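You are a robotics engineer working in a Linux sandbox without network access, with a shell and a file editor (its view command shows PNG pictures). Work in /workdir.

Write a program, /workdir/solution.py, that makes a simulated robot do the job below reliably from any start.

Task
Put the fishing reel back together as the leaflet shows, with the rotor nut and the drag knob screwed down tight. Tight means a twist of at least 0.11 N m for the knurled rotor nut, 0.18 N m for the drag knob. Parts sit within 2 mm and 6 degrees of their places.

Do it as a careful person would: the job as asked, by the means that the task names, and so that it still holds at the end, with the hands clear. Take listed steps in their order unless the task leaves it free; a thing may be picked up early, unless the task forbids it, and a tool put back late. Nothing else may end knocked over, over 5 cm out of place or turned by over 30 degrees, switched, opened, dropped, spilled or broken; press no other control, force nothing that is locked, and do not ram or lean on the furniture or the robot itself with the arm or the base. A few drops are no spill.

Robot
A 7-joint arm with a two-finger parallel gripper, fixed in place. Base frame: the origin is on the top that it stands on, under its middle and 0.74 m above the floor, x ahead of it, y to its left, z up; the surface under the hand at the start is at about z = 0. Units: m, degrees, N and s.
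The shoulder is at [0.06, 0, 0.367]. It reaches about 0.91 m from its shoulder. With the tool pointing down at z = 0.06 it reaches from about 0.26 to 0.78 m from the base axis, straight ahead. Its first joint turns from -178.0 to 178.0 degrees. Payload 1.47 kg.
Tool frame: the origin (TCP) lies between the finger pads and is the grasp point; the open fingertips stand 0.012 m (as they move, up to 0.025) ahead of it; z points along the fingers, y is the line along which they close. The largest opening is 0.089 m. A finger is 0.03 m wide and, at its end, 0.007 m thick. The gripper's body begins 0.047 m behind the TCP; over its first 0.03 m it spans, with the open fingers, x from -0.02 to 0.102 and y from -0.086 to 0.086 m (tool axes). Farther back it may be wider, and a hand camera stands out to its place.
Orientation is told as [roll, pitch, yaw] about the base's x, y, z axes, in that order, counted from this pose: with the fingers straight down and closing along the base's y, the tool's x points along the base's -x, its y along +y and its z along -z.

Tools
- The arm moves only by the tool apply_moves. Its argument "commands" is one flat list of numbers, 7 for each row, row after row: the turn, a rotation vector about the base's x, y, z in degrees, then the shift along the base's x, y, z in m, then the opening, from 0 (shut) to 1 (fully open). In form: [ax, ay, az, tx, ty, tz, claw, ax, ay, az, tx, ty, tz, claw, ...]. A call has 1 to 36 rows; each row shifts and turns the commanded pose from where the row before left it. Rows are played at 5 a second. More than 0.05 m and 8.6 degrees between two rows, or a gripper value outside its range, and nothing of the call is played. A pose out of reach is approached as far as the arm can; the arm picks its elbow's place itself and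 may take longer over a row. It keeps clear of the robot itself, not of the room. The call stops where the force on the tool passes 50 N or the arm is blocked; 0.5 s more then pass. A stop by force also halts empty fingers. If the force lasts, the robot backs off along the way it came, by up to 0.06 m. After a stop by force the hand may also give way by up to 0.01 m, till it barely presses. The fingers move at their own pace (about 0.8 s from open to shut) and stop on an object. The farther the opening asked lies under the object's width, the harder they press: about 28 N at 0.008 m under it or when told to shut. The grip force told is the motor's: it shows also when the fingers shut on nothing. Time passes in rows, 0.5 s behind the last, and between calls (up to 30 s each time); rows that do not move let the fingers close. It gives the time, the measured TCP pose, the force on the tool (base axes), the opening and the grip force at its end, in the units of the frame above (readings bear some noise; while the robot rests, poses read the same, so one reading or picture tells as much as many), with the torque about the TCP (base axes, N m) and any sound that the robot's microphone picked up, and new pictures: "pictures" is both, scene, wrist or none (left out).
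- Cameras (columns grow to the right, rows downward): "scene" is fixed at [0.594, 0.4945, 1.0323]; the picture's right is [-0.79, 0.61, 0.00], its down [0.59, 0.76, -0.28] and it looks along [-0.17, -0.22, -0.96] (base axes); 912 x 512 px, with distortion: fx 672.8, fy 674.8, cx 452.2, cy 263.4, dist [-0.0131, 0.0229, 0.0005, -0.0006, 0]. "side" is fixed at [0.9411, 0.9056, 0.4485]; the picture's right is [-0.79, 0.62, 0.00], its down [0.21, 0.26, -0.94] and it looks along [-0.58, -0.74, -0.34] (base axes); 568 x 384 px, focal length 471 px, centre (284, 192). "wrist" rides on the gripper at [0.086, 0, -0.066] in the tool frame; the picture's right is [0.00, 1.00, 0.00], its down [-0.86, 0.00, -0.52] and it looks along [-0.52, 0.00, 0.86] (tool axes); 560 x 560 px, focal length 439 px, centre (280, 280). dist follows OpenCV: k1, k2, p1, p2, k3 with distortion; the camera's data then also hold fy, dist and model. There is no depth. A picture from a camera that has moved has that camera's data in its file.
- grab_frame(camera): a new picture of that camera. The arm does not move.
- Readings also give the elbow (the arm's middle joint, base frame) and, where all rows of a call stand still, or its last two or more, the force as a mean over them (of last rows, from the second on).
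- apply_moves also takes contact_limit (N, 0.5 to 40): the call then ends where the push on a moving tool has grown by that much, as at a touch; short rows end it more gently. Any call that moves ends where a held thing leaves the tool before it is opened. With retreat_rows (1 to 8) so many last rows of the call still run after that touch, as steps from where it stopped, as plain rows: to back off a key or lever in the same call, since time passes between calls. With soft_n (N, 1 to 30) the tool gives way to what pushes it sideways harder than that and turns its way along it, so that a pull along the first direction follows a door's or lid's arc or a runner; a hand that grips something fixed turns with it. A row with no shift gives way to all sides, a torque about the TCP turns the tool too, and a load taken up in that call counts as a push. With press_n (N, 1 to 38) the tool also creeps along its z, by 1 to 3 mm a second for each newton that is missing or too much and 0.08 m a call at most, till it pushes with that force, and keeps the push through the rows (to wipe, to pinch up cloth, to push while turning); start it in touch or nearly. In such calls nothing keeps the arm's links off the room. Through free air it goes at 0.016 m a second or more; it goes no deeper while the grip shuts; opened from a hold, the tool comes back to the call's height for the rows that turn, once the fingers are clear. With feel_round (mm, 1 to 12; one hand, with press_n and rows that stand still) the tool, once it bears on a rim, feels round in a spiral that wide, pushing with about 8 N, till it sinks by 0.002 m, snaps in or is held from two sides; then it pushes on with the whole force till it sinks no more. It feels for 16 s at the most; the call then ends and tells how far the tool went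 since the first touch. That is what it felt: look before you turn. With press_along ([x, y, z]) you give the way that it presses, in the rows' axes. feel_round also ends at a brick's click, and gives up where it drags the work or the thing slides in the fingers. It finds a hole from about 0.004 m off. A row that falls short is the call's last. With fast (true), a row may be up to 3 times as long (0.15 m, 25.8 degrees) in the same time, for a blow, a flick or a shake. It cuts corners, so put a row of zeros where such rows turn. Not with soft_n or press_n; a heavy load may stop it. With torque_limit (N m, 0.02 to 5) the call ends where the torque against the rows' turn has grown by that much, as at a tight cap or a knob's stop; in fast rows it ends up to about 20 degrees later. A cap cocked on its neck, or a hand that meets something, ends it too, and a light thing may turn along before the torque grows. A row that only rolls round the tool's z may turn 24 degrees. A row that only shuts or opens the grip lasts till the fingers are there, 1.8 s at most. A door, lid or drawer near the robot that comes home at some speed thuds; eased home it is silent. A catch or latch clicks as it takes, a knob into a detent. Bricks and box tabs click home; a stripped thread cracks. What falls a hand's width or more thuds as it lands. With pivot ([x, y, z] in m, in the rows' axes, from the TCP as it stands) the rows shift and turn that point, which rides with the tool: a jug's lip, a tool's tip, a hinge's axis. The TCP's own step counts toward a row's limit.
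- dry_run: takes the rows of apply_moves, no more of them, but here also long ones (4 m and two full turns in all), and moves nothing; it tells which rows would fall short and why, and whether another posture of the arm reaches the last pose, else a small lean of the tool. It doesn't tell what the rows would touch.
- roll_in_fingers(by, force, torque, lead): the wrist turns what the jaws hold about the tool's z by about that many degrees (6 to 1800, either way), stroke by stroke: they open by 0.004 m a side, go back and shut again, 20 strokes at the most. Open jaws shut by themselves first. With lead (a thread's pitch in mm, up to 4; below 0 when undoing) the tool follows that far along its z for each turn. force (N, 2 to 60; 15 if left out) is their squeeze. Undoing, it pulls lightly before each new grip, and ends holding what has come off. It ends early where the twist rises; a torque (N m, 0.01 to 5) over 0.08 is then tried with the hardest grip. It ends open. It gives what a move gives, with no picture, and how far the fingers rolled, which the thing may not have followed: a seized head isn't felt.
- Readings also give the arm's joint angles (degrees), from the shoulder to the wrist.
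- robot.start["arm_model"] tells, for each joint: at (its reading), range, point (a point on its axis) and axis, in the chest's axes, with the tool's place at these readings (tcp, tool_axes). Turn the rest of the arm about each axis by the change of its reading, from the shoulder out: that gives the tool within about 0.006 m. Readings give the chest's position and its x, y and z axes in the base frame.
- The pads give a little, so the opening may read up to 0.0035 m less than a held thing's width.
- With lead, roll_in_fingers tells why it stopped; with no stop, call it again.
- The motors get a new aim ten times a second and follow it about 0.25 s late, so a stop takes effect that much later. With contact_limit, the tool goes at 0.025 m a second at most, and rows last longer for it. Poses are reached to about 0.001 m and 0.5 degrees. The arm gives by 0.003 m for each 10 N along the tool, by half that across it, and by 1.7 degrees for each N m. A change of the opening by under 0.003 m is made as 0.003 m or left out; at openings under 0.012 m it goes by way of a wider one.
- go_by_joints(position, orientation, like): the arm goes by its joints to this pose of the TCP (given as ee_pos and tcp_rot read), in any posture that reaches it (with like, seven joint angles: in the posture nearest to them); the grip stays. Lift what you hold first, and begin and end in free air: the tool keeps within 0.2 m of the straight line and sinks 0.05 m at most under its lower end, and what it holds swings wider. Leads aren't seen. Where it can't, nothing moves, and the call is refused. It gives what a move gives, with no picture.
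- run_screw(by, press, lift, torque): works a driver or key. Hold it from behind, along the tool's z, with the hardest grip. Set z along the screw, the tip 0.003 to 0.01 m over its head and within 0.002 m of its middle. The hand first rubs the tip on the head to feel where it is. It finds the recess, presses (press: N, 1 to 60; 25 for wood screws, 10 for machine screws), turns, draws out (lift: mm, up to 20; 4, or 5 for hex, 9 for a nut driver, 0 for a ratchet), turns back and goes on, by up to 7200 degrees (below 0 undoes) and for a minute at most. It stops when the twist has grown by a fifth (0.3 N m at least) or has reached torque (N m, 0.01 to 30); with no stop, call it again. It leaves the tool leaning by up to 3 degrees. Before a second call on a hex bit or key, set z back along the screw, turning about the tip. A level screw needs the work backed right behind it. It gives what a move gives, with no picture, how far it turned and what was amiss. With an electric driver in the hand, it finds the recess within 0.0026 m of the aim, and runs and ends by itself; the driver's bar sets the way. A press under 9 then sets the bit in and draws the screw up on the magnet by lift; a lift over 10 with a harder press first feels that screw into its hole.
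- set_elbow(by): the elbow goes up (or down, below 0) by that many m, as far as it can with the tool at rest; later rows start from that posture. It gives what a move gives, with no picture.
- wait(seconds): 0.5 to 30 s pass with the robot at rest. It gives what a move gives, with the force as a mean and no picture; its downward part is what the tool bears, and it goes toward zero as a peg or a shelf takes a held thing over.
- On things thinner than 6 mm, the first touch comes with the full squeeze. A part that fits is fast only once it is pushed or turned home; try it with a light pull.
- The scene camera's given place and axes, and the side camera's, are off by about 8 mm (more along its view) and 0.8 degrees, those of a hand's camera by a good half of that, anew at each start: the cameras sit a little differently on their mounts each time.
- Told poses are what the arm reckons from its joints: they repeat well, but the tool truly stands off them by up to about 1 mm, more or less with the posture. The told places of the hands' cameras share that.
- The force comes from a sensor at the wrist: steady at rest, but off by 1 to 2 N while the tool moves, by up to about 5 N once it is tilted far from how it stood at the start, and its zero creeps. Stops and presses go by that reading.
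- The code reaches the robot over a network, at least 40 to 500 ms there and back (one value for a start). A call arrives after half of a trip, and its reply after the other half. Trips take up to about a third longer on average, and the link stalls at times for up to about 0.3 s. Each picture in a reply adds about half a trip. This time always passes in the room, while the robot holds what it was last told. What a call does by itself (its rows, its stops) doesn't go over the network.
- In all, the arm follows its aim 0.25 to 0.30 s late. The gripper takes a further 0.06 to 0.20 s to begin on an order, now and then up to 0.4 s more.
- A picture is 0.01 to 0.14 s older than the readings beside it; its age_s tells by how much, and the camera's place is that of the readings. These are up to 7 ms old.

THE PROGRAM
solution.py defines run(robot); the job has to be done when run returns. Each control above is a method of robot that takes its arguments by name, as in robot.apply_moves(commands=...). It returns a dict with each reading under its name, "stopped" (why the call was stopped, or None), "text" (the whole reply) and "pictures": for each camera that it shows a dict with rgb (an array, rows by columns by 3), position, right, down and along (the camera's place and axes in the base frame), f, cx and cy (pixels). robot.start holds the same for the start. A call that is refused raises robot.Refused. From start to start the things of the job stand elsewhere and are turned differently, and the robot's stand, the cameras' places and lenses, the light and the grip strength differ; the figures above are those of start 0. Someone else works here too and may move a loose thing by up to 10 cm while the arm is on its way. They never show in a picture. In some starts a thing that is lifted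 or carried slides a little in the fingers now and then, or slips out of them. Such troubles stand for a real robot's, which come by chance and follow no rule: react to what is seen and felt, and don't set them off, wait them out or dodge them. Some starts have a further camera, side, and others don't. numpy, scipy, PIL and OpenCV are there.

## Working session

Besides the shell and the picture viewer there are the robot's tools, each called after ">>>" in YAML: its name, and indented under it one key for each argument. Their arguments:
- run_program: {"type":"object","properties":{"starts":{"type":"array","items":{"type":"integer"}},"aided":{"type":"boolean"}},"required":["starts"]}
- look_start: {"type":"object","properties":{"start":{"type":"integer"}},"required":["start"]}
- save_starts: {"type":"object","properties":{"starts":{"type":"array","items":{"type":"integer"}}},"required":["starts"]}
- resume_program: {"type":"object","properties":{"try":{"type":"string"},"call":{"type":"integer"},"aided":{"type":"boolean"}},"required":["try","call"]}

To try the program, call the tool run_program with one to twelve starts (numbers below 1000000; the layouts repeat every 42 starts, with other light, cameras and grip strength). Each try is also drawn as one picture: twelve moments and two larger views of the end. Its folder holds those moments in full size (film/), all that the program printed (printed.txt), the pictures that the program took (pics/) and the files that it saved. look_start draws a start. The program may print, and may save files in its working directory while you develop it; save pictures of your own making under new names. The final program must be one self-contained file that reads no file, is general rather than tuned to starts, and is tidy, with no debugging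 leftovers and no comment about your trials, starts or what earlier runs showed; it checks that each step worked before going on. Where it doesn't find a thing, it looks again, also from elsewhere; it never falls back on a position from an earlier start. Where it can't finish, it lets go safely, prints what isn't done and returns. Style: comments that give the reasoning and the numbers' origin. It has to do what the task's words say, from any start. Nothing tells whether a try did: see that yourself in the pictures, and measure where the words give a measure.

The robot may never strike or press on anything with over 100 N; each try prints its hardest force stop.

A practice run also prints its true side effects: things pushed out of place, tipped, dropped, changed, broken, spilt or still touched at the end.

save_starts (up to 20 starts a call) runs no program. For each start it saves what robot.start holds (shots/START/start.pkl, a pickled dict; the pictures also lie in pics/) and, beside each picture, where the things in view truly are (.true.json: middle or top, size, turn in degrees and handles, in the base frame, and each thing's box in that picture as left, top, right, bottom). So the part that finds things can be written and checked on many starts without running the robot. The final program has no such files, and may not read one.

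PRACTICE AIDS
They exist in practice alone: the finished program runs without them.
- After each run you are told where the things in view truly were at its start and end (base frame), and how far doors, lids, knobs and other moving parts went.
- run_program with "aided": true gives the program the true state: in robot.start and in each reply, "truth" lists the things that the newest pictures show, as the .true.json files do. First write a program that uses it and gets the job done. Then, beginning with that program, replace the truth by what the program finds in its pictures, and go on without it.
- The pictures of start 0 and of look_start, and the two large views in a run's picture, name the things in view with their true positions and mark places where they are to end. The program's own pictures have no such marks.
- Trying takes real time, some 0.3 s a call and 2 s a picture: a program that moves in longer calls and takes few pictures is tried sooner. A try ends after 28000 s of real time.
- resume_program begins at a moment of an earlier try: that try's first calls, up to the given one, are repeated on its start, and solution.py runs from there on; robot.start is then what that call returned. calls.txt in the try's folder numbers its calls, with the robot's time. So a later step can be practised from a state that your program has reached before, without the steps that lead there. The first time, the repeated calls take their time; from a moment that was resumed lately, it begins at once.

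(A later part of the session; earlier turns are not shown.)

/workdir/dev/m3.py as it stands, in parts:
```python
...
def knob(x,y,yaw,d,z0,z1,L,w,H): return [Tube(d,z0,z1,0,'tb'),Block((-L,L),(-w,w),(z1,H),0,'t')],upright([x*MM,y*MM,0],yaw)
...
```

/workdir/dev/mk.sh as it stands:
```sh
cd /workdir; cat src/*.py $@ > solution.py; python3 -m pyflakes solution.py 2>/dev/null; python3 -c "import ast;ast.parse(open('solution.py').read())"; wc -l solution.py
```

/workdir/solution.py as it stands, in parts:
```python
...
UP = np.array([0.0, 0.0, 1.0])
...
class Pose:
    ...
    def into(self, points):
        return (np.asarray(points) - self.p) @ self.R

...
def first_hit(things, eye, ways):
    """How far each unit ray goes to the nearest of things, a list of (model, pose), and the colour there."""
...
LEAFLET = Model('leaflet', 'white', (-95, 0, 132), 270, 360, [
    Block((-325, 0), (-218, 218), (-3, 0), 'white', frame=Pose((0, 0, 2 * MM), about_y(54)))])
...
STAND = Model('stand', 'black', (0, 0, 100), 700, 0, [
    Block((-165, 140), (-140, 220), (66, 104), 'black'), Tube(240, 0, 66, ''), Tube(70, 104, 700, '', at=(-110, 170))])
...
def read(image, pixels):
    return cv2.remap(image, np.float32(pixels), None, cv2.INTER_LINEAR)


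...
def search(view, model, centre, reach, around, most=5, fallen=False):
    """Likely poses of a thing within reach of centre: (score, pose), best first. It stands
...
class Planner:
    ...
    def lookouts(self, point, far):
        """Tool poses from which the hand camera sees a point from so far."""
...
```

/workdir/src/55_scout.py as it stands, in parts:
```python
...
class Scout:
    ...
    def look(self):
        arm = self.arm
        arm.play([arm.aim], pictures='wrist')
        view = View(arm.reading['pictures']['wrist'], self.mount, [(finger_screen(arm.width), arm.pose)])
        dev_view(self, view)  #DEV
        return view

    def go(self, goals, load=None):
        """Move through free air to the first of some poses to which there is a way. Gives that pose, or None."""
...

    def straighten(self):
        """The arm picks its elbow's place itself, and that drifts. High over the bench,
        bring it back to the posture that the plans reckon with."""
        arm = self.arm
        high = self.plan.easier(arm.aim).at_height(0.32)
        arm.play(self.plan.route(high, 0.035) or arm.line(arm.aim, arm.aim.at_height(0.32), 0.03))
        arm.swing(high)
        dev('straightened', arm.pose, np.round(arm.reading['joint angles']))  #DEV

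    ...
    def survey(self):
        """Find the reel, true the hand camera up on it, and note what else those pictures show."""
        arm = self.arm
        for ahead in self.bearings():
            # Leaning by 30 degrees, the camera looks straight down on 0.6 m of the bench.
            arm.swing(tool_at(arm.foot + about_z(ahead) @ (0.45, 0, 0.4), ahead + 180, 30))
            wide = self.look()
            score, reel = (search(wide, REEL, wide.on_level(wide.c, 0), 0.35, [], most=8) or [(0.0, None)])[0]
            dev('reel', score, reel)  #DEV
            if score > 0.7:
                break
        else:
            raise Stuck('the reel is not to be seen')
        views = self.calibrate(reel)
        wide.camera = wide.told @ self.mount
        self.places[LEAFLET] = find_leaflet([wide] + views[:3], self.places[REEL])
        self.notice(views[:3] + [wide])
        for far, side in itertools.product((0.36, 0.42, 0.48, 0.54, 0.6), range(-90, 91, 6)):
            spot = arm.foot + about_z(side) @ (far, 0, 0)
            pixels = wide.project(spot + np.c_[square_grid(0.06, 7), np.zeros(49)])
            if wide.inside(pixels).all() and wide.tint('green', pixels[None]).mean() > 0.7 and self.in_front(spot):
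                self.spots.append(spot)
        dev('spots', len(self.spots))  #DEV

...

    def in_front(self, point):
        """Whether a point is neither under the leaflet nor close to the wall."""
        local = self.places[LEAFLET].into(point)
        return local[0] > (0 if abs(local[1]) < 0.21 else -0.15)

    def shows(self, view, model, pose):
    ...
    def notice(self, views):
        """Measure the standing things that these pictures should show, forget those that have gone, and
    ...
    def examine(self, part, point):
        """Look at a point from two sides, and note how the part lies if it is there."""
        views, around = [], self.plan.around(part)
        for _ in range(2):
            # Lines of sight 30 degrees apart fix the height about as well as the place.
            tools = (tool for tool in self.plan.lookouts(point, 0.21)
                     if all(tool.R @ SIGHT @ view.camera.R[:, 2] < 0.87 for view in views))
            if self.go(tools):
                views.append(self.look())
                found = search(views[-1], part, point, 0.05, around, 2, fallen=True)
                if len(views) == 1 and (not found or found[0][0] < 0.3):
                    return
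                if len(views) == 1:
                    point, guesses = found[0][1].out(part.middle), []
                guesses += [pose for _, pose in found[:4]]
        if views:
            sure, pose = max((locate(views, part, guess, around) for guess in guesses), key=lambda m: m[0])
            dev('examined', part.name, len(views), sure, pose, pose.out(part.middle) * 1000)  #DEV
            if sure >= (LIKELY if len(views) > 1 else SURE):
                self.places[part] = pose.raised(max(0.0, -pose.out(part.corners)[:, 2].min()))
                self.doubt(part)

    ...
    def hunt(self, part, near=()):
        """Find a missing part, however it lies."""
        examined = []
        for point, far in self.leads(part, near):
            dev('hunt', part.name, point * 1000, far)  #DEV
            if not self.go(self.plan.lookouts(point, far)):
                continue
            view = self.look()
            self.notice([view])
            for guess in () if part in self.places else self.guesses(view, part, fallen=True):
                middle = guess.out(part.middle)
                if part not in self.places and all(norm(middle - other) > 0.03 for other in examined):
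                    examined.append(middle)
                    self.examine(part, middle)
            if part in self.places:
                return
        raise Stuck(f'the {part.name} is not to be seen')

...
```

```bash
cd /workdir && cat src/60_job.py
```

```text
# ------------------------------------------------------------------ the job

SQUEEZE = 0.012     # asked under a part's width; from 0.008 on the fingers press with their full force
CLEAR = 0.053       # a part carried this high passes over the tallest loose thing, the spool
STROKE = 162        # the last joint is turned this far either way; at its end, 175, the arm would swerve


class Job:
    def __init__(self, robot):
        self.arm = Arm(robot)
        self.scout = Scout(self.arm)
        self.places, self.plan = self.scout.places, self.scout.plan
        self.grasp = None       # the grasp that the hand is in, or on its way into
        self.held = None        # the pose, in the tool's frame, of the part in the hand
        self.last_seen = []     # where to begin the hunt for a part that has gone missing
        self.rest_drawn = False
        self.todo = list(SEATS)

    def holds(self):
        return self.held is not None and self.arm.width > self.grasp.grip.width - 5 * MM

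    def check_hold(self):
        if not self.holds():
            raise Trouble(f'the {self.grasp.part.name} has slipped out')

    def approach(self, part, failed):
        """Bring the hand over a grasp, looking and planning anew until the picture agrees with the plan."""
        arm, scout = self.arm, self.scout
        for _ in range(6):
            if part not in self.places:
                arm.opening = FULL
                scout.hunt(part, self.last_seen)
            planned, grasp = self.places[part], self.plan.grasp(part, failed)
            dev('plan', part.name, planned, *([grasp.tool, GRIPS[part].index(grasp.grip), grasp.way, grasp.direct, grasp.feel] if grasp else [None]))  #DEV
            if part in (FIBRE, STEEL) and part in scout.standing and not (grasp and grasp.direct) and not self.rest_drawn:
                self.draw_rest()
                continue
            if grasp is None:
                # The part, or a neighbour that seems to be in the way, may have been moved since it was seen.
                if part not in scout.standing or not scout.go(self.plan.lookouts(planned.p, 0.25)):
                    break
                scout.notice([scout.look()])
                continue
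            arm.opening = grasp.opening
            if not scout.go([grasp.tool.shifted(HOVER * grasp.way)]):
                failed.append(grasp.tool)
                continue
            scout.notice([scout.look()])
            self.last_seen = [planned.p]
            if part in self.places and norm(self.places[part].p - planned.p) < 0.02:
                if part in scout.standing:
                    grasp.follow(self.places[part])
                if self.plan.passable(grasp.tool, grasp.opening, self.plan.obstacles(), HOVER * grasp.way, 0.8 * MM):
                    return grasp
        raise Stuck(f'there is no way to take hold of the {part.name}')

    def take_hold(self, grasp):
        """Go from over a grasp into it, and shut the fingers."""
        arm, part, grip, tool = self.arm, grasp.part, grasp.grip, grasp.tool
        self.grasp = grasp
        arm.must(arm.move(tool.shifted((HOVER - 0.01) * grasp.way)))
        stopped = arm.move(tool.shifted(-4.5 * MM * grasp.feel * grasp.way), 0.005, contact_limit=3)
        dev('down', part.name, stopped, arm.pose, tool, arm.reading['force'])  #DEV
        if stopped and norm(arm.pose.p - tool.p) > 2 * MM and not (grasp.feel and arm.pose.p[2] < tool.p[2]):
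            raise Trouble('the fingers met something on the way down')
        if stopped:
            arm.move(arm.aim.raised(0.2 * MM))
        arm.set_jaws(grip.width - SQUEEZE)
        dev('gripped', arm.width, arm.reading['gripper_force'], arm.reading['force'])  #DEV
        if abs(arm.width - grip.width) > 3 * MM:
            raise Trouble(f'the fingers missed the {part.name}')

    def draw_rest(self):
        """A washer on the far end of a rest that points at the robot can be out of reach. Slide the
        rest nearer, by well under the 5 cm that a thing may end out of place."""
        arm, grasp, self.rest_drawn = self.arm, self.approach(REST, []), True
        shift = 0.035 * about_z(heading(arm.foot - grasp.pose.p))[:, 0]
        self.take_hold(grasp)
        start = arm.aim.p
        arm.move(arm.aim.shifted(shift), 0.003, contact_limit=5)
        for thing in {REST, FIBRE, STEEL} & set(self.scout.standing) & set(self.places):
            self.places[thing] = self.places[thing].shifted(arm.aim.p - start)
        arm.set_jaws(grasp.opening)
        arm.must(arm.move(arm.aim.shifted(HOVER * grasp.way), 0.015))
        self.grasp = None
        self.scout.notice([self.scout.look()])

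    def pick(self, grasp):
        """Take hold of a part and lift it clear."""
        arm, part, grip = self.arm, grasp.part, grasp.grip
        self.take_hold(grasp)
        # The pads have pushed it to their middle and turned it square.
        between = arm.pose.into(grasp.pose.out(UP * grip.level)) * (1, 0, 1)
        self.held = Pose(between - grasp.held.R[:, 2] * grip.level, grasp.held.R)
        del self.places[part]
        body = grasp.pose.out(np.vstack([part.corners, np.zeros(3)]))
        for far in np.arange(0.015, HOVER + MM, 0.005):
            if (body + far * grasp.way)[:, 2].min() > CLEAR and gap(self.plan.around(), body + far * grasp.way) > 0.012:
                break
        arm.must(arm.move(arm.aim.shifted(far * grasp.way), 0.01))
        self.check_hold()

    def set_down(self):
        """Lay the part in the hand on a bare spot of the bench, as flat as the hand can."""
        arm, part, grip = self.arm, self.grasp.part, self.grasp.grip
        tools = self.plan.lay_down(part, grip, self.held, self.scout.spots)
        if not self.scout.go((tool.raised(CLEAR) for tool in tools), (part, self.held)):
            raise Trouble(f'there is no room to put the {part.name} down')
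        arm.move(arm.aim.raised(-CLEAR - MM), 0.005, contact_limit=3)
        dev('set down', part.name, arm.pose @ self.held, arm.pose, arm.reading['stopped'])  #DEV
        self.last_seen, self.held, self.grasp = [(arm.pose @ self.held).p], None, None
        self.scout.doubt(part)
        arm.set_jaws(grip.width + 2 * LET_GO)
        arm.set_jaws(grip.width + 0.025)
        arm.must(arm.move(arm.aim.raised(HOVER), 0.015))

    def see_in_hand(self):
        view, tool = self.scout.look(), self.arm.pose
        self.check_hold()
        seen = tool.inverse() @ in_hand(view, self.grasp.part, tool @ self.held, self.plan.around(), tool)
        dev('in hand', self.grasp.part.name, 0, '->', np.round((seen.p - self.held.p) * 1000, 1), np.round(np.degrees(rotvec_of(seen.R @ self.held.R.T)), 1))  #DEV
        self.held = seen

    def where_to_let_go(self):
        """A part may lie in the hand a little otherwise than planned; the fingers may then come down to a touch."""
        hold = self.grasp.part, self.grasp.grip, self.held
        return self.plan.release(*hold) or self.plan.release(*hold, room=0.0)

    def slide_on(self, goal):
        """Lower the part over the shaft. Gives whether it is far enough on to go the rest by itself."""
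        arm, engaged = self.arm, SEATS[self.grasp.part].engaged + 0.5 * MM
        arm.must(arm.move(goal.at_height(TIP + 0.004) @ self.held.inverse()))
        for push in (5, 10, None):
            if push:        # the shaft's chamfer draws a hole in from 1.3 mm off, but that takes some force
                arm.move(goal.raised(-0.7 * MM) @ self.held.inverse(), 0.003, contact_limit=push)
            else:           # it stands on the shaft's end or on a shoulder: feel for the hole, then ease off
                arm.play([arm.aim] * 2, press_n=8, feel_round=3, press_along=[0, 0, -1])
                dev('felt', arm.pose @ self.held, arm.reading['force'], arm.width)  #DEV
                arm.play([arm.aim] * 6, soft_n=2)
            dev('slid', self.grasp.part.name, push, arm.reading['stopped'], arm.pose @ self.held, goal, arm.reading['force'], arm.width)  #DEV
            self.check_hold()
            if (arm.pose @ self.held).p[2] < engaged:
                return True
        return False

    def put_on(self):
        """Carry the part to the shaft, slide it down as far as the fingers can go with it, and let go.
        Gives its heading there."""
        arm, part, grip = self.arm, self.grasp.part, self.grasp.grip
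        goal = self.where_to_let_go()
        if goal is None or not self.scout.go([goal.at_height(TIP + 0.018) @ self.held.inverse()], (part, self.held)):
            raise Trouble(f'the {part.name} cannot be brought to the shaft as it is held')
        for _ in range(4):
            arm.must(arm.move(goal.at_height(TIP + 0.012) @ self.held.inverse(), 0.01))
            self.see_in_hand()
            goal = self.where_to_let_go()
            if goal is None:
                break
            goal = goal.shifted(dev_offset())  #DEV
            if self.slide_on(goal):
                self.held = None
                self.let_go(grip.width + 2 * LET_GO)
                return goal.yaw
        raise Trouble(f'the {part.name} does not go on the shaft')

    def let_go(self, opening):
        """Open, and rise until the fingertips are over the shaft's end."""
        arm = self.arm
        arm.set_jaws(opening)
        centres = arm.aim.out(hand_balls(opening)[0])
        arm.move(arm.aim.raised(max(0.0, TIP + 0.022 - centres[:, 2].min())), 0.012)
        self.grasp = None

    def is_seated(self, part, yaw):
        """Look whether a part has come to lie on its landing. If it is on the shaft at all, its place is noted."""
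        landing, reel = SEATS[part].landing, self.places[REEL]
        self.scout.doubt(part)
        pose, self.last_seen = self.scout.on_shaft(part, landing, yaw), []
        if pose is None:
            return False
        if abs(pose.p[2] - landing) > 2 * MM or (part is ROTOR and abs(wrap(pose.yaw - reel.yaw)) > 4):
            self.places[part] = upright(reel.p + UP * max(landing, pose.p[2]), pose.yaw)
            return False
        self.places[part] = upright(reel.p + UP * landing, pose.yaw)
        return True

    def screw_down(self, part):
        """Turn a threaded part clockwise, stroke by stroke, until it takes more than the twist asked for."""
        arm, thread, shaft = self.arm, THREADS[part], self.places[REEL].p
        grip, period, lead = thread.grip, part.period or 1, thread.pitch / 360
        over = fingertip(grip.width) + grip.level - grip.bites[0]
        across, z = self.places[part].yaw, self.places[part].p[2]      # a yaw at which the pads fit it; its height
        yaw, zeros, nudges = arm.easy_yaw(shaft), [], 0

        def turn_by(degrees, step, lead=0.0, **options):
            nonlocal yaw, z
            turns = np.linspace(0, degrees, int(abs(degrees) / step) + 2)[1:]
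            stopped = arm.play([tool_at(shaft + UP * (z + over - lead * by), yaw - by) for by in turns], **options)
            done = degrees / 2 + wrap(yaw - yaw_of(arm.aim) - degrees / 2)
            yaw, z = yaw - done, z - lead * done
            dev('  turned', degrees, done, bool(stopped), z, arm.width, arm.reading['force'], arm.reading['torque'], np.round(arm.joints))  #DEV
            return stopped

        def left():
            return STROKE - arm.joints[6]

        def twist():
            return arm.reading['torque'][2] - np.mean(zeros)

        def withstands(least):
            # A thread under load creeps on for some seconds, so only a twist that lasts at rest counts.
            for _ in range(6):
                if twist() < least:
                    return False
                arm.play([arm.aim] * 7)
            return True

        arm.opening = thread.opening
        if not self.scout.go([tool_at(shaft + UP * (TIP + 0.047), yaw)]):
            raise Trouble(f'there is no way to the {part.name}')
        arm.move(tool_at(shaft + UP * (z + over), yaw), 0.005, contact_limit=4)
        for _ in range(24):
            back = STROKE + arm.joints[6]
            turn_by((yaw + back - across) % period - back, 24, fast=True)
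            zeros.append(arm.reading['torque'][2])
            arm.set_jaws(grip.width - SQUEEZE)
            dev('stroke', len(zeros), z, arm.width, arm.reading['force'], arm.reading['torque'], np.round(arm.joints))  #DEV
            if abs(arm.width - grip.width) > 3 * MM:
                across += 60
            else:
                # Quickly down to half a turn over its seat, then slowly until it bears, then in small steps.
                free = min(left(), (z - SEATS[part].home) / lead - 180)
                bears = free > 20 and turn_by(free, 20, lead, torque_limit=0.12, fast=True)
                bears = bears or (left() > 5 and turn_by(left(), 7, lead, torque_limit=0.12))
                for _ in range(int(left() / thread.nudge) if bears or twist() > 0.08 else 0):
                    turn_by(thread.nudge, 4.5, lead)
                    nudges += 1
                    if withstands(thread.firm if nudges < 40 else 1.2 * thread.tight):     # by then the pads slip
                        dev('held', part.name, twist(), z)  #DEV
                        self.places[part] = upright(shaft + UP * z, yaw)
                        return self.let_go(thread.opening)
                across = yaw
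            arm.set_jaws(thread.opening)
        raise Trouble(f'the {part.name} does not come tight')

    def recover(self, part):
        """Get the hand free and empty after a trouble. Gives whether the part has fallen on to its seat."""
        arm, grasp, shaft = self.arm, self.grasp, self.places[REEL].p
        under_hand = arm.aim @ (self.held or Pose())
        at_shaft = self.held is not None and norm((under_hand.p - shaft)[:2]) < 0.03
        if self.holds() and at_shaft:
            arm.move(arm.aim.raised(max(0.0, TIP + 0.018 - under_hand.p[2])), 0.01)
        if self.holds():
            self.set_down()
            return False
        if self.held is not None:
            self.last_seen, self.held = [under_hand.p * (1, 1, 0)], None
        elif grasp is not None:
            arm.set_jaws(max(grasp.opening, arm.width + 0.006))
        way = grasp.way if grasp is not None and norm(arm.aim.p - grasp.tool.p) < HOVER else UP
        arm.move(arm.aim.shifted(way * max(0.03, ((0.21 if at_shaft else 0.12) - arm.aim.p[2]) / way[2])), 0.015)
        arm.opening, self.grasp = FULL, None
        if grasp is not None and grasp.part is part:
            self.places.pop(part, None)
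            self.scout.doubt(part)
        return at_shaft and self.is_seated(part, under_hand.yaw)

    def fit_part(self, part):
        """Get a part on to its landing on the shaft, whatever happens to it on the way."""
        failed, self.last_seen = [], []
        for _ in range(8):
            try:
                grasp = self.approach(part, failed)
                self.pick(grasp)
                if not grasp.direct:
                    self.set_down()
                elif self.is_seated(part, self.put_on()):
                    return
            except Stuck:
                if self.held is None and part not in self.places and self.is_seated(part, self.places[REEL].yaw):
                    return
                raise
            except Trouble as trouble:
                print(f'Trying again: {trouble}.')
                dev('!!! TROUBLE', str(trouble), self.arm.pose, self.arm.width)  #DEV
                dev_text(self.arm)  #DEV
                if self.grasp is not None and self.held is None:
                    failed.append(self.grasp.tool)
                if self.recover(part):
                    return
        raise Stuck(f'the {part.name} does not come to lie on its seat')

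    def give_up(self):
        """Put down what the hand holds, where it is, and stand clear."""
        arm = self.arm
        if self.holds():
            arm.move(arm.aim.at_height(0.0), 0.005, contact_limit=3)
        arm.set_jaws(arm.width + 0.012)
        arm.move(arm.aim.at_height(max(arm.aim.p[2], 0.26)), 0.015)

    def do(self):
        arm = self.arm
        self.scout.survey()
        for part in SEATS:
            dev('=====', part.name)  #DEV
            self.fit_part(part)
            if part in THREADS:
                self.screw_down(part)
                pose = self.scout.on_shaft(part, SEATS[part].home, self.places[part].yaw)
                if pose is None or abs(pose.p[2] - SEATS[part].home) > 2 * MM:
                    raise Trouble(f'the {part.name} has stuck before it is down')
            self.todo.remove(part)
        arm.move(arm.aim.raised(0.08))


def run(robot):
    job = Job(robot)
    dev_begin(job)  #DEV
    try:
        job.do()
    except (Trouble, robot.Refused) as trouble:
        dev('!!! GIVE UP', str(trouble))  #DEV
        job.give_up()
        print(f'Stopped: {trouble}. Not done: {", ".join(part.name for part in job.todo)}.')
    finally:  #DEV
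        dev_end()  #DEV
```

```bash
cd /workdir && cat dev/t6.py; echo ------; cat dev/t6b.py; echo -----; cat dev/lib.py; echo ----; cat dev/log.sh dev/sum.sh; ls runs | tail -30; ls shots | wc -l
```

```text
exec(open('/workdir/dev/lib.py').read())
R=pickle.load(open('dev/reels.pkl','rb')); R[27]=(np.array([.36885,-.12712,0]),47.5)
class Rb: pass
def lean_of(t): return round(np.degrees(np.arcsin(-(about_z(-yaw_of(t))@t.R[:,2])[0])))
def layout(s):
    rb=Rb(); rb.start=start(s); a=Arm(rb); T=truth(s); reel=upright(*R[s])
    if s!=27:
        v=View(rb.start['pictures']['scene']); d=[]
        for m in (ROTOR,SPOOL,GEAR,NUT,KNOB):
            f=[p for sc,p in search(v,m,T[m].p,0.05,[],most=1) if sc>0.65]
            if f: d.append((T[m].p-f[0].p,1/(norm(T[m].p-reel.p)+0.02)**2))
        reel=reel.shifted(np.average([x for x,w in d],0,[w for x,w in d])*(1,1,0))
    P={STAND:Pose(),REEL:reel,LEAFLET:reel@Pose((-.22,0,0)),**T}; return a,P,Planner(a,P)
def descr(pl,g):
    m=g.part; rel=pl.release(m,g.grip,g.held); room=hand_gaps(pl.obstacles(m),g.tool.p,g.tool.R,g.opening); pt=g.held.out(UP*g.grip.level)
    return f"G{GRIPS[m].index(g.grip)} l{lean_of(g.tool)} o{pt[0]*1000:.0f} b{(fingertip(g.grip.width)-pt[2])*1000:.1f} g{room*1000:.1f}"+(f' z+{(rel.p[2]-SEATS[m].landing)*1000:.0f}' if rel else ' REGRASP->%.0f'%pl.laid_down(m,g.grip,g.held)[1].tilt)+(' UP' if g.way is UP else '')+(' feel' if g.feel else '')
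if __name__=='__main__' and 't6' in sys.argv[0]:
  for s in (map(int,sys.argv[1:]) if len(sys.argv)>1 else range(42)):
    a,P,pl=layout(s); o=f'{s}:'; t0=time.time()
    for m in SEATS:
        g=pl.grasp(m); r=norm((P[m].p-a.foot)[:2])
        if g is None: o+=f' {m.name[:7]}!!(r={r:.2f})'
        elif lean_of(g.tool) or abs(g.held.p[0])>.001 or g.grip is not GRIPS[m][0] or not g.direct: o+=f' {m.name[-5:]}(r={r:.2f} {descr(pl,g)})'
        P[m]=P[REEL].raised(SEATS[m].home)
    print(o,f'{time.time()-t0:.1f}s',flush=True)
------
exec(open('/workdir/dev/t6.py').read().split("if __name__")[0])
def route(a,pl,goal,*x):
    path=pl.route(goal,*x)
    track(a,path or []); 
    if path is None: a.reading['joint angles']=a.posture(goal,0)
    a.aim=goal; return path
def track(a,path):
    j=a.joints
    for t in path:
        k=a.solve(t,j,1,-1)
        if k is None: print('TRACK LOST',j.round()); break
        j=k; a.aim=t
    a.reading['joint angles']=j
# whole job offline: grasp, lift, route
for s in (map(int,sys.argv[1:])):
    a,P,pl=layout(s); o=f'{s}:'; t0=time.time(); a.reading=dict(a.reading); a.aim=tool_at(P[REEL].p+UP*.2,a.easy_yaw(P[REEL].p))
    for m in SEATS:
        if m is ROTOR or (np.abs(a.joints[[2,4]])>(35,70)).any(): a.aim=pl.easier(a.aim).at_height(.32); a.reading['joint angles']=a.posture(a.aim)
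        g=pl.grasp(m); r=norm((P[m].p-a.foot)[:2]); bad=''
        if g is None or not g.direct:
            o+=f' {m.name[:7]}!!(r={r:.2f})'
            if m in (FIBRE,STEEL):
                gr=pl.grasp(REST); o+=' REST:'+(descr.__call__(pl,gr) if 0 else f'l{lean_of(gr.tool)}' if gr else 'None'); sh=0.035*about_z(heading(a.foot-P[REST].p))[:,0]
                for t in (REST,FIBRE,STEEL):
                    if P[t].p[2]<.05: P[t]=P[t].shifted(sh)
                g=pl.grasp(m)
        if g:
            a.opening=a.reading['gripper_width']=g.opening
            if route(a,pl,g.tool.shifted(HOVER*g.way),.035) is None: bad+=' NOROUTE1'
            body=g.pose.out(m.corners)
            for far in np.arange(0.015,HOVER+MM,0.005):
                if (body+far*g.way)[:,2].min()>CLEAR and gap(pl.around(m),body+far*g.way)>0.012: break
            track(a,a.line(a.aim,g.tool,.01)); track(a,a.line(a.aim,g.tool.shifted(far*g.way),.01)); a.opening=a.reading['gripper_width']=g.grip.width
            rel=pl.release(m,g.grip,g.held); goal=rel.at_height(TIP+.018)@g.held.inverse()
            if route(a,pl,goal,.02,(m,g.held)) is None: bad+=' NOROUTE2'
            a.aim=goal; j=a.posture(g.tool)
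            if bad or abs(lean_of(g.tool))>24 or g.grip is not GRIPS[m][0] or abs(j[4])>30: o+=f' {m.name[-5:]}(r={r:.2f} {descr(pl,g)} j5={j[4]:.0f} end {a.joints[[2,4]].round()}{bad})'
        P[m]=P[REEL].raised(SEATS[m].home)
    o+=' foot %.2f'%P[LEAFLET].into(a.foot)[0] if P[LEAFLET].into(a.foot)[0]<-.03 else ''
    print(o,f'{time.time()-t0:.0f}s',flush=True)
-----
import glob,json,pickle,sys,os,time
for _f in sorted(glob.glob('/workdir/src/*.py')): exec(compile(open(_f).read(),_f,'exec'))
np.set_printoptions(precision=4,suppress=True,linewidth=170)
def pic(f):
    j=json.load(open(f[:-4]+'.json')); j['rgb']=cv2.imread(f)[:,:,::-1].copy(); return j
def start(s): return pickle.load(open(f'/workdir/shots/{s}/start.pkl','rb'))
def sheet(ims,nc,f='/workdir/dev/m.png'):
    H=max(i.shape[0] for i in ims); W=max(i.shape[1] for i in ims)
    ims=[cv2.copyMakeBorder(np.ascontiguousarray(i),0,H-i.shape[0],0,W-i.shape[1],0) for i in ims]
    while len(ims)%nc: ims.append(ims[0]*0)
    cv2.imwrite(f,np.vstack([np.hstack(ims[i:i+nc]) for i in range(0,len(ims),nc)]))
NAMES={'reel rotor':ROTOR,'click gear':GEAR,'reel spool':SPOOL,'fiber drag washer':FIBRE,'steel drag washer':STEEL,'knurled rotor nut':NUT,'drag knob':KNOB,'washer rest':REST,'leaflet':LEAFLET}
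def true_pose(t):
    m=NAMES[t['name']]; c=np.array(t['centre'],float); c[2]=t['foot_top_z'][0]; y=t['yaw']
    if m is ROTOR: y-=90; c-=about_z(y)[:,0]*0.007
    if m is LEAFLET: y-=90; c+=about_z(y)[:,0]*0.0965
    return m,upright(c,y)
def truth(s):
    t={}
    for ss in (s%42, s%42+42):
      for c in ('scene','wrist','side'):
        try:
            for x in json.load(open(f'/workdir/shots/{ss}/pics/000_{c}.true.json'))['things']:
                if x['name'] in NAMES: m,p=true_pose(x); t.setdefault(m,p)
        except FileNotFoundError as e: pass
    if FIBRE in t and STEEL in t and REST not in t:
        t[REST]=upright((t[FIBRE].p+t[STEEL].p)*[.5,.5,0],t[FIBRE].yaw)
    return t
def draw(im,v,m,p,col=(255,0,255),z=1,o=(0,0)):
    for s in m.solids:
        import copy
        s=copy.copy(s)
        if isinstance(s,Rod): P=np.linspace(s.a,s.a+s.span,5)
        else: s.sharp='tbh' if getattr(s,'bore',1) else 'tb'; P=s.edges(p.into(v.camera.p))[0]
        for u in (v.project(p.out(P))-o)*z:
            if np.abs(u).max()<5000: cv2.circle(im,tuple((u*16).astype(int)),8,col,-1,cv2.LINE_AA,4)
def bgr(v,g=1.0): return np.ascontiguousarray((255*(v.rgb/255)**g).astype(np.uint8)[:,:,::-1])
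_s=start(0); _v=View(_s['pictures']['wrist']); CAM_IN_TOOL=tool_at(_s['ee_pos'],0).inverse()@_v.told
def wview(f,mount=Pose(),w=FULL):
    v=View(pic(f),mount); v.tool=v.told@CAM_IN_TOOL.inverse(); v.screens=[(finger_screen(w),v.tool)]; v.name=f; return v
def over(v,m,p,around=[],size=None,z=2,g=0.7):
    P,uv,n=outline(v,m,p,around); im=bgr(v,g)
    if size is None: o=np.zeros(2); S=v.size
    else: o=(v.project(p.out(m.middle))-size).round(); S=np.array([2*size]*2)
    im=cv2.warpAffine(im,np.array([[z,0,-o[0]*z],[0,z,-o[1]*z]],float),tuple(int(x*z) for x in S),flags=cv2.INTER_CUBIC)
    for u in (uv-o)*z: cv2.circle(im,tuple((u*16).astype(int)),14,(255,0,255),-1,cv2.LINE_AA,4)
    return im
def fm(m): return f'{(m.p*1000).round(2)} {np.degrees(rotvec_of(m.R)).round(2)}'
MODELS={m.name:m for m in (STAND,REEL,LEAFLET,REST,*SEATS)}
def runviews(d):
    d=d if d.startswith('/') else '/workdir/runs/'+d
    V=pickle.load(open(d+'/views.pkl','rb')); fs=sorted(glob.glob(d+'/pics/*_wrist.json')); out=[]
    pos=np.array([json.load(open(f))['position'] for f in fs]); k=1
    for x in V:
        c=[i for i in range(k,len(fs)) if norm(pos[i]-x['told'][0])<3e-4]
        k=c[0]+1; out.append(dict(x,file=fs[c[0]][:-5]+'.png'))
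    return out
def load(x):
    v=View(pic(x['file']),Pose(*x['mount']),[(finger_screen(x['width']),Pose(*x['tool']))]); v.tool=Pose(*x['tool']); v.width=x['width']
    v.places={MODELS[k]:Pose(*p) for k,p in x['places'].items()}; v.truth=x.get('truth'); v.t=x['t']; return v
def events(d,key):
    """(view index, line) of log lines holding key"""
    out=[]; i=-1
    for l in open(f'/workdir/runs/{d}/log.txt'):
        w=l.split()
        if len(w)>2 and w[1]=='LOOK': i=int(w[2])
        if key in l: out.append((i,l.rstrip()))
    return out
----
# short log of runs
for d in "$@"; do echo "#### $d"; grep -v -e '  measure ' -e LOOK -e ' notice ' -e creep -e ' stroke ' -e ' turned ' -e ' gripped ' $d/log.txt | sed 's/stopped in row [0-9]*: the force on the tool changed by as much as was asked; the commanded pos\?/TOUCH/; s/; the commanded pose.*measured one\?//' | cut -c1-${W:-170}; done
# troubles only
for d in "$@"; do echo "## $(basename $d) $(grep END $d/log.txt | cut -c1-40) looks $(grep -c LOOK $d/log.txt)"; grep -e '!!!' -e ' hunt ' -e examined -e ' felt ' -e 'set down' -e Error -e 'plan washer rest' $d/log.txt | cut -c1-150 | head -${N:-12}; done
022_start87
022_start90
022_start95
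023_start0
024_start100
024_start108
024_start110
024_start119
024_start121
024_start122
024_start125
024_start85
024_start86
024_start87
024_start90
024_start95
025_start108
026_start126
026_start130
026_start131
026_start133
026_start134
026_start135
026_start136
026_start138
026_start139
026_start140
026_start141
026_start143
027_start108
60
```

```bash
cd /workdir && sed -i "s/pl.laid_down(m,g.grip,g.held)\[1\].tilt/pl.laid_down(m,g.grip,g.held)[0][1].tilt/" dev/t6.py && (timeout 560 python3 dev/t6b.py $(seq 0 20) > /tmp/a.txt 2>&1 &  timeout 560 python3 dev/t6b.py $(seq 21 41) > /tmp/b.txt 2>&1; wait; cat /tmp/a.txt /tmp/b.txt)
```

```text
0: 5s
1: 8s
2: asher(r=0.81 G0 l40 o-8 b2.0 g3.6 z+15 j5=49 end [65. 47.]) 8s
3: 7s
4: 5s
5: 5s
6: asher(r=0.79 G0 l48 o-11 b2.0 g5.2 z+14 j5=61 end [80. 34.]) 6s
7: 5s
8: spool(r=0.20 G0 l-8 o-0 b13.0 g19.2 z+12 j5=-33 end [11. -3.]) 7s
9: 5s
10: 5s
11: asher(r=0.21 G0 l-16 o-0 b2.0 g3.8 z+18 j5=66 end [-10.   3.]) asher(r=0.16 G0 l-16 o11 b2.0 g4.9 z+12 j5=68 end [-28.   9.]) 43s
12: 6s
13: 5s
14: 5s
15: 5s
16: steel w!!(r=0.81) REST:l24 asher(r=0.81 G0 l32 o-8 b2.0 g4.3 z+15 j5=40 end [-81.  23.]) 7s
17: 5s
18: 5s
19: 5s
20: 5s
21: 5s
22: 6s
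23: 5s
24: 9s
25: 5s
26: asher(r=0.79 G0 l32 o-8 b2.0 g4.3 z+15 j5=39 end [68. 52.]) 8s
27: 5s
28: 5s
29: 7s
30: 5s
31: 5s
32: 5s
33: 5s
34: 5s
35: 6s
36: 5s
37:  knob(r=0.80 G0 l32 o-8 b2.3 g4.0 z+0 j5=-6 end [ 33. -17.]) 5s
38: asher(r=0.82 G0 l40 o-8 b2.0 g3.6 z+15 j5=47 end [68. 16.]) 6s
39: 5s
40: 8s
41: 6s
```

```bash
cd /workdir && python3 - <<'E'
import re
f='src/55_scout.py'; s=open(f).read()
s=s.replace('''    def straighten(self):''','''    def peer(self, tools):
        """A picture from the first of some poses to which there is a way; None if the arm doesn't get there."""
        try:
            return self.look() if self.go(tools) else None
        except Trouble:
            self.straighten()
            return None

    def straighten(self):''',1)
s=s.replace('''    def in_front(self, point):
        """Whether a point is neither under the leaflet nor close to the wall."""
        local = self.places[LEAFLET].into(point)
        return local[0] > (0 if abs(local[1]) < 0.21 else -0.15)
''','''    def in_the_open(self, point):
        """Whether a point is neither under the leaflet or the arm's stand, nor close to the wall."""
        local = self.places[LEAFLET].into(point)
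        covered = np.isfinite(first_hit([(STAND, self.places[STAND])], point + UP, -UP[None])[0][0])
        return not covered and local[0] > (0 if abs(local[1]) < 0.21 else -0.15)
''').replace('self.in_front(','self.in_the_open(')
s=s.replace('''            if self.go(tools):
                views.append(self.look())
                found = search(views[-1], part, point, 0.05, around, 2, fallen=True)
''','''            view = self.peer(tools)
            if view:
                views.append(view)
                found = search(view, part, point, 0.05, around, 2, fallen=True)
''')
s=s.replace('''            if not self.go(self.plan.lookouts(point, far)):
                continue
            view = self.look()
''','''            view = self.peer(self.plan.lookouts(point, far))
            if view is None:
                continue
''')
open(f,'w').write(s)
f='src/60_job.py'; s=open(f).read()
s=s.replace('''                if part not in scout.standing or not scout.go(self.plan.lookouts(planned.p, 0.25)):
                    break
                scout.notice([scout.look()])
''','''                view = part in scout.standing and scout.peer(self.plan.lookouts(planned.p, 0.25))
                if not view:
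                    break
                scout.notice([view])
''')
open(f,'w').write(s)
E
cat > src/00_head.py <<'E'
"""Puts the fishing reel back together in the leaflet's order: rotor, rotor nut, click
gear, spool, fibre washer, steel washer, drag knob. Nut and knob are screwed down tight.

The reel is found with the hand camera, which is then trued up on it. Every thing has a
small solid model that serves to find it in pictures and to plan grasps and ways round it.
Each part is measured just before it is taken, seen again in the hand over the shaft, slid
on by feel, and looked at on its seat before the next one is begun. A part that has been
moved, or has slipped out, is sought and taken again, however it lies.

Lengths are in m unless said otherwise, angles in degrees.
"""
E
cat > dev/final.sh <<'E'
cd /workdir; cat src/*.py | grep -v '#DEV' > solution.py; python3 -m pyflakes solution.py 2>/dev/null; python3 -c "import ast;ast.parse(open('solution.py').read())"; wc -l solution.py; grep -n -i -e 'dev' solution.py
E
sh dev/final.sh; cp solution.py dev/tidy_v1.py; sh dev/mk.sh dev/hooks.py
```

```text
1745 solution.py
1807 solution.py
```

>>> run_program:
  starts: [144,145,146,147,148,149,151,153,154,155,156,157]
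  aided: true

```text
start 144: the program ran to its end; ended at 828 s after 341 calls; force stops 0; side effects: none; picture: runs/028_start144/film.png
truly, at the start (base frame, m): reel rotor middle [0.574, -0.139, 0.021], turned -43.0 degrees; click gear middle [0.737, 0.066, 0.004], turned 23.0 degrees; reel spool middle [0.622, -0.047, 0.023], turned -180.0 degrees; fiber drag washer middle [0.746, -0.114, 0.02], turned 176.0 degrees; steel drag washer middle [0.797, -0.117, 0.02], turned 176.0 degrees; knurled rotor nut middle [0.298, 0.034, 0.006], turned -118.0 degrees; drag knob middle [0.386, 0.072, 0.011], turned -169.0 degrees
truly, at the end (base frame, m): reel rotor middle [0.453, -0.057, 0.113], turned 166.0 degrees; click gear middle [0.452, -0.064, 0.12], turned 170.0 degrees; reel spool middle [0.452, -0.064, 0.124], turned -36.0 degrees; fiber drag washer middle [0.451, -0.065, 0.136], turned 33.0 degrees; steel drag washer middle [0.452, -0.065, 0.139], turned 31.0 degrees; knurled rotor nut middle [0.452, -0.065, 0.11], turned -67.0 degrees; drag knob middle [0.452, -0.065, 0.152], turned 3.0 degrees; leaflet middle [0.514, -0.312, 0.133], turned 168.0 degrees; washer rest middle [0.772, -0.115, 0.009], turned 176.0 degrees
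Trying again: the arm fell short.
Trying again: stopped in row 9: the held thing left the tool; the commanded pose is now the measured one.
Trying again: stopped in row 10: the held thing left the tool; the commanded pose is now the measured one.

start 145: the program ran to its end; ended at 711 s after 297 calls; force stops 0; side effects: none; picture: runs/028_start145/film.png
truly, at the start (base frame, m): reel rotor middle [0.482, -0.47, 0.021], turned 168.0 degrees; click gear middle [0.186, -0.497, 0.004], turned -10.0 degrees; reel spool middle [0.237, -0.446, 0.023], turned 145.0 degrees; fiber drag washer middle [0.125, -0.306, 0.02], turned -33.0 degrees; steel drag washer middle [0.082, -0.278, 0.02], turned -33.0 degrees; knurled rotor nut middle [0.123, -0.412, 0.006], turned 57.0 degrees; drag knob middle [0.575, -0.541, 0.011], turned -140.0 degrees; leaflet middle [0.566, -0.233, 0.133], turned -32.0 degrees
truly, at the end (base frame, m): reel rotor middle [0.33, -0.409, 0.113], turned -42.0 degrees; click gear middle [0.335, -0.402, 0.12], turned 163.0 degrees; reel spool middle [0.335, -0.402, 0.124], turned -29.0 degrees; fiber drag washer middle [0.336, -0.402, 0.136], turned 161.0 degrees; steel drag washer middle [0.336, -0.402, 0.139], turned -176.0 degrees; knurled rotor nut middle [0.335, -0.402, 0.11], turned 75.0 degrees; drag knob middle [0.335, -0.402, 0.152], turned 47.0 degrees; leaflet middle [0.566, -0.233, 0.133], turned -32.0 degrees; washer rest middle [0.104, -0.292, 0.009], turned -33.0 degrees

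start 146: the program ran to its end; ended at 587 s after 296 calls; force stops 0; side effects: none; picture: runs/028_start146/film.png
truly, at the start (base frame, m): reel rotor middle [0.412, -0.273, 0.021], turned 45.0 degrees; click gear middle [0.407, -0.118, 0.004], turned -25.0 degrees; reel spool middle [0.614, -0.235, 0.023], turned -8.0 degrees; fiber drag washer middle [0.344, -0.122, 0.02], turned 17.0 degrees; steel drag washer middle [0.295, -0.136, 0.02], turned 17.0 degrees; knurled rotor nut middle [0.406, -0.069, 0.006], turned -145.0 degrees; drag knob middle [0.799, -0.148, 0.011], turned 84.0 degrees; washer rest middle [0.32, -0.129, 0.009], turned 17.0 degrees; leaflet middle [0.565, 0.143, 0.133], turned 8.0 degrees
truly, at the end (base frame, m): reel rotor middle [0.519, -0.133, 0.113], turned 9.0 degrees; click gear middle [0.517, -0.125, 0.12], turned 158.0 degrees; reel spool middle [0.517, -0.125, 0.124], turned 154.0 degrees; fiber drag washer middle [0.517, -0.125, 0.136], turned -159.0 degrees; steel drag washer middle [0.517, -0.124, 0.139], turned -135.0 degrees; knurled rotor nut middle [0.517, -0.125, 0.11], turned -106.0 degrees; drag knob middle [0.517, -0.125, 0.152], turned -94.0 degrees; leaflet middle [0.565, 0.143, 0.133], turned 8.0 degrees; washer rest middle [0.32, -0.129, 0.009], turned 17.0 degrees

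start 147: the program ran to its end; ended at 689 s after 285 calls; force stops 0; side effects: none; picture: runs/028_start147/film.png
truly, at the start (base frame, m): reel rotor middle [0.357, 0.422, 0.021], turned -119.0 degrees; click gear middle [0.223, 0.388, 0.004], turned 84.0 degrees; reel spool middle [0.228, 0.748, 0.023], turned -68.0 degrees; fiber drag washer middle [0.254, 0.275, 0.02], turned 61.0 degrees; steel drag washer middle [0.229, 0.229, 0.02], turned 61.0 degrees; knurled rotor nut middle [0.116, 0.62, 0.006], turned 30.0 degrees; drag knob middle [0.311, 0.542, 0.011], turned -50.0 degrees; washer rest middle [0.241, 0.252, 0.009], turned 61.0 degrees
truly, at the end (base frame, m): reel rotor middle [0.219, 0.514, 0.113], turned 85.0 degrees; click gear middle [0.211, 0.514, 0.12], turned -109.0 degrees; reel spool middle [0.211, 0.514, 0.124], turned 80.0 degrees; fiber drag washer middle [0.211, 0.514, 0.136], turned 156.0 degrees; steel drag washer middle [0.211, 0.515, 0.139], turned -72.0 degrees; knurled rotor nut middle [0.211, 0.514, 0.11], turned 1.0 degrees; drag knob middle [0.211, 0.514, 0.152], turned 145.0 degrees; leaflet middle [-0.068, 0.585, 0.133], turned 96.0 degrees; washer rest middle [0.241, 0.252, 0.009], turned 61.0 degrees

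start 148: the program ran to its end; ended at 635 s after 307 calls; force stops 0; side effects: none; picture: runs/028_start148/film.png
truly, at the start (base frame, m): reel rotor middle [0.312, 0.564, 0.021], turned -177.0 degrees; click gear middle [0.352, 0.266, 0.004], turned -140.0 degrees; reel spool middle [0.365, 0.151, 0.023], turned 128.0 degrees; fiber drag washer middle [0.5, 0.543, 0.02], turned -154.0 degrees; steel drag washer middle [0.547, 0.566, 0.02], turned -154.0 degrees; knurled rotor nut middle [0.189, 0.126, 0.006], turned 112.0 degrees; drag knob middle [0.252, 0.163, 0.011], turned -108.0 degrees
truly, at the end (base frame, m): reel rotor middle [0.356, 0.376, 0.113], turned -124.0 degrees; click gear middle [0.363, 0.372, 0.12], turned 72.0 degrees; reel spool middle [0.363, 0.372, 0.124], turned -52.0 degrees; fiber drag washer middle [0.363, 0.372, 0.136], turned -37.0 degrees; steel drag washer middle [0.363, 0.372, 0.139], turned -43.0 degrees; knurled rotor nut middle [0.363, 0.372, 0.11], turned 123.0 degrees; drag knob middle [0.363, 0.372, 0.152], turned 100.0 degrees; leaflet middle [0.664, 0.291, 0.133], turned -115.0 degrees; washer rest middle [0.524, 0.555, 0.009], turned -154.0 degrees
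Trying again: the fingers missed the spool.

start 149: the program ran to its end; ended at 663 s after 309 calls; force stops 0; side effects: none; picture: runs/028_start149/film.png
truly, at the start (base frame, m): reel rotor middle [0.759, -0.025, 0.021], turned 59.0 degrees; click gear middle [0.454, -0.019, 0.004], turned -47.0 degrees; reel spool middle [0.715, 0.096, 0.023], turned -98.0 degrees; fiber drag washer middle [0.35, -0.078, 0.02], turned 40.0 degrees; steel drag washer middle [0.31, -0.111, 0.02], turned 40.0 degrees; knurled rotor nut middle [0.45, 0.035, 0.006], turned -41.0 degrees; drag knob middle [0.789, -0.124, 0.011], turned 131.0 degrees; leaflet middle [0.519, 0.261, 0.133], turned 3.0 degrees
truly, at the end (base frame, m): reel rotor middle [0.553, -0.037, 0.113], turned 14.0 degrees; click gear middle [0.551, -0.029, 0.12], turned 159.0 degrees; reel spool middle [0.551, -0.029, 0.124], turned 47.0 degrees; fiber drag washer middle [0.551, -0.029, 0.136], turned -132.0 degrees; steel drag washer middle [0.551, -0.029, 0.139], turned -125.0 degrees; knurled rotor nut middle [0.551, -0.029, 0.11], turned -46.0 degrees; drag knob middle [0.551, -0.029, 0.152], turned -14.0 degrees; leaflet middle [0.519, 0.261, 0.133], turned 3.0 degrees; washer rest middle [0.33, -0.095, 0.009], turned 40.0 degrees
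Trying again: stopped in row 6: the held thing left the tool; the commanded pose is now the measured one.
Trying again: stopped in row 9: the held thing left the tool; the commanded pose is now the measured one.

start 151: the program ran to its end; ended at 736 s after 284 calls; force stops 0; side effects: none; picture: runs/028_start151/film.png
truly, at the start (base frame, m): reel rotor middle [0.49, -0.242, 0.021], turned 99.0 degrees; click gear middle [0.423, -0.04, 0.004], turned -170.0 degrees; reel spool middle [0.598, -0.173, 0.023], turned 38.0 degrees; fiber drag washer middle [0.27, -0.139, 0.02], turned 36.0 degrees; steel drag washer middle [0.228, -0.17, 0.02], turned 36.0 degrees; knurled rotor nut middle [0.414, -0.157, 0.006], turned 132.0 degrees; drag knob middle [0.54, 0.094, 0.011], turned 62.0 degrees; leaflet middle [0.576, 0.275, 0.133], turned 14.0 degrees
truly, at the end (base frame, m): reel rotor middle [0.531, -0.077, 0.113], turned 15.0 degrees; click gear middle [0.529, -0.069, 0.121], turned -115.0 degrees; reel spool middle [0.644, 0.163, 0.023], turned 168.0 degrees; fiber drag washer middle [0.27, -0.139, 0.02], turned 36.0 degrees; steel drag washer middle [0.228, -0.17, 0.02], turned 36.0 degrees; knurled rotor nut middle [0.529, -0.069, 0.11], turned 156.0 degrees; drag knob middle [0.54, 0.094, 0.011], turned 62.0 degrees; leaflet middle [0.575, 0.278, 0.133], turned 15.0 degrees; oil can middle [0.915, 0.382, 0.093], turned 103.0 degrees
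Trying again: the fingers missed the rotor.
Trying again: the arm fell short.
Trying again: stopped in row 6: the held thing left the tool; the commanded pose is now the measured one.
Trying again: stopped in row 1: the held thing left the tool; the commanded pose is now the measured one.
Stopped: the spool does not come to lie on its seat. Not done: spool, fibre washer, steel washer, drag knob.

start 153: the program ran to its end; ended at 609 s after 291 calls; force stops 0; side effects: none; picture: runs/028_start153/film.png
truly, at the start (base frame, m): reel rotor middle [0.352, 0.017, 0.021], turned 54.0 degrees; click gear middle [0.554, -0.208, 0.004], turned -6.0 degrees; reel spool middle [0.523, -0.118, 0.023], turned -33.0 degrees; fiber drag washer middle [0.602, -0.333, 0.02], turned 126.0 degrees; steel drag washer middle [0.633, -0.375, 0.02], turned 126.0 degrees; knurled rotor nut middle [0.32, -0.3, 0.006], turned 70.0 degrees; drag knob middle [0.272, 0.136, 0.011], turned -39.0 degrees
truly, at the end (base frame, m): reel rotor middle [0.375, -0.121, 0.113], turned 138.0 degrees; click gear middle [0.369, -0.127, 0.12], turned 153.0 degrees; reel spool middle [0.369, -0.127, 0.124], turned 112.0 degrees; fiber drag washer middle [0.369, -0.127, 0.136], turned -120.0 degrees; steel drag washer middle [0.369, -0.127, 0.139], turned -129.0 degrees; knurled rotor nut middle [0.369, -0.127, 0.11], turned 85.0 degrees; drag knob middle [0.369, -0.127, 0.152], turned 94.0 degrees; leaflet middle [0.201, -0.399, 0.133], turned 131.0 degrees; washer rest middle [0.617, -0.354, 0.009], turned 126.0 degrees

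start 154: the program ran to its end; ended at 571 s after 280 calls; force stops 0; side effects: none; picture: runs/028_start154/film.png
truly, at the start (base frame, m): reel rotor middle [0.625, 0.03, 0.021], turned 96.0 degrees; click gear middle [0.747, -0.076, 0.004], turned -172.0 degrees; reel spool middle [0.319, -0.003, 0.023], turned 110.0 degrees; fiber drag washer middle [0.782, -0.151, 0.02], turned 142.0 degrees; steel drag washer middle [0.823, -0.183, 0.02], turned 142.0 degrees; knurled rotor nut middle [0.294, -0.076, 0.006], turned -91.0 degrees; drag knob middle [0.278, 0.149, 0.011], turned -120.0 degrees; leaflet middle [0.393, -0.321, 0.133], turned 180.0 degrees
truly, at the end (base frame, m): reel rotor middle [0.494, -0.04, 0.113], turned 165.0 degrees; click gear middle [0.492, -0.048, 0.12], turned -14.0 degrees; reel spool middle [0.493, -0.048, 0.124], turned -95.0 degrees; fiber drag washer middle [0.493, -0.048, 0.136], turned -96.0 degrees; steel drag washer middle [0.493, -0.049, 0.139], turned -104.0 degrees; knurled rotor nut middle [0.493, -0.048, 0.11], turned -67.0 degrees; drag knob middle [0.493, -0.048, 0.152], turned 44.0 degrees; leaflet middle [0.393, -0.321, 0.133], turned 180.0 degrees; washer rest middle [0.801, -0.167, 0.009], turned 142.0 degrees

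start 155: the program ran to its end; ended at 704 s after 329 calls; force stops 0; side effects: none; picture: runs/028_start155/film.png
truly, at the start (base frame, m): reel rotor middle [0.491, 0.308, 0.021], turned -162.0 degrees; click gear middle [0.381, 0.449, 0.004], turned 20.0 degrees; reel spool middle [0.257, 0.099, 0.023], turned 174.0 degrees; fiber drag washer middle [0.593, 0.426, 0.02], turned -123.0 degrees; steel drag washer middle [0.622, 0.469, 0.02], turned -123.0 degrees; knurled rotor nut middle [0.336, 0.335, 0.006], turned 101.0 degrees; drag knob middle [0.277, 0.311, 0.011], turned 161.0 degrees
truly, at the end (base frame, m): reel rotor middle [0.375, 0.204, 0.113], turned -140.0 degrees; click gear middle [0.381, 0.197, 0.12], turned -172.0 degrees; reel spool middle [0.381, 0.198, 0.124], turned 149.0 degrees; fiber drag washer middle [0.381, 0.197, 0.136], turned 73.0 degrees; steel drag washer middle [0.381, 0.198, 0.139], turned 77.0 degrees; knurled rotor nut middle [0.381, 0.198, 0.11], turned 84.0 degrees; drag knob middle [0.381, 0.198, 0.152], turned -31.0 degrees; leaflet middle [0.579, 0.044, 0.133], turned -149.0 degrees; washer rest middle [0.607, 0.447, 0.009], turned -123.0 degrees
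Trying again: stopped in row 5: the held thing left the tool; the commanded pose is now the measured one.
Trying again: stopped in row 10: the held thing left the tool; the commanded pose is now the measured one.

start 156: the program ran to its end; ended at 603 s after 291 calls; force stops 0; side effects: none; picture: runs/028_start156/film.png
truly, at the start (base frame, m): reel rotor middle [0.013, 0.702, 0.021], turned 66.0 degrees; click gear middle [0.114, 0.45, 0.004], turned 84.0 degrees; reel spool middle [0.014, 0.388, 0.023], turned -151.0 degrees; fiber drag washer middle [0.264, 0.316, 0.02], turned 133.0 degrees; steel drag washer middle [0.299, 0.278, 0.02], turned 133.0 degrees; knurled rotor nut middle [0.245, 0.497, 0.006], turned 112.0 degrees; drag knob middle [0.221, 0.729, 0.011], turned 102.0 degrees; washer rest middle [0.282, 0.297, 0.009], turned 133.0 degrees
truly, at the end (base frame, m): reel rotor middle [0.116, 0.547, 0.113], turned 97.0 degrees; click gear middle [0.109, 0.545, 0.12], turned -91.0 degrees; reel spool middle [0.109, 0.546, 0.124], turned 2.0 degrees; fiber drag washer middle [0.109, 0.545, 0.136], turned -47.0 degrees; steel drag washer middle [0.109, 0.545, 0.139], turned -31.0 degrees; knurled rotor nut middle [0.108, 0.546, 0.11], turned 113.0 degrees; drag knob middle [0.108, 0.546, 0.152], turned -53.0 degrees; leaflet middle [-0.177, 0.503, 0.133], turned 98.0 degrees; washer rest middle [0.282, 0.297, 0.009], turned 133.0 degrees

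start 157: the program ran to its end; ended at 615 s after 305 calls; force stops 0; side effects: none; picture: runs/028_start157/film.png
truly, at the start (base frame, m): reel rotor middle [0.502, 0.105, 0.021], turned 48.0 degrees; click gear middle [0.349, 0.201, 0.004], turned 77.0 degrees; reel spool middle [0.643, 0.426, 0.023], turned 110.0 degrees; fiber drag washer middle [0.326, 0.13, 0.02], turned 68.0 degrees; steel drag washer middle [0.306, 0.082, 0.02], turned 68.0 degrees; knurled rotor nut middle [0.603, 0.333, 0.006], turned -107.0 degrees; drag knob middle [0.556, 0.199, 0.011], turned 165.0 degrees; washer rest middle [0.316, 0.106, 0.009], turned 68.0 degrees
truly, at the end (base frame, m): reel rotor middle [0.445, 0.269, 0.113], turned 49.0 degrees; click gear middle [0.439, 0.274, 0.12], turned -98.0 degrees; reel spool middle [0.438, 0.274, 0.124], turned -79.0 degrees; fiber drag washer middle [0.438, 0.274, 0.136], turned -75.0 degrees; steel drag washer middle [0.438, 0.275, 0.139], turned -99.0 degrees; knurled rotor nut middle [0.438, 0.274, 0.11], turned -110.0 degrees; drag knob middle [0.438, 0.274, 0.152], turned 4.0 degrees; washer rest middle [0.316, 0.106, 0.009], turned 68.0 degrees; leaflet middle [0.298, 0.538, 0.133], turned 65.0 degrees
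Trying again: stopped in row 6: the held thing left the tool; the commanded pose is now the measured one.
```

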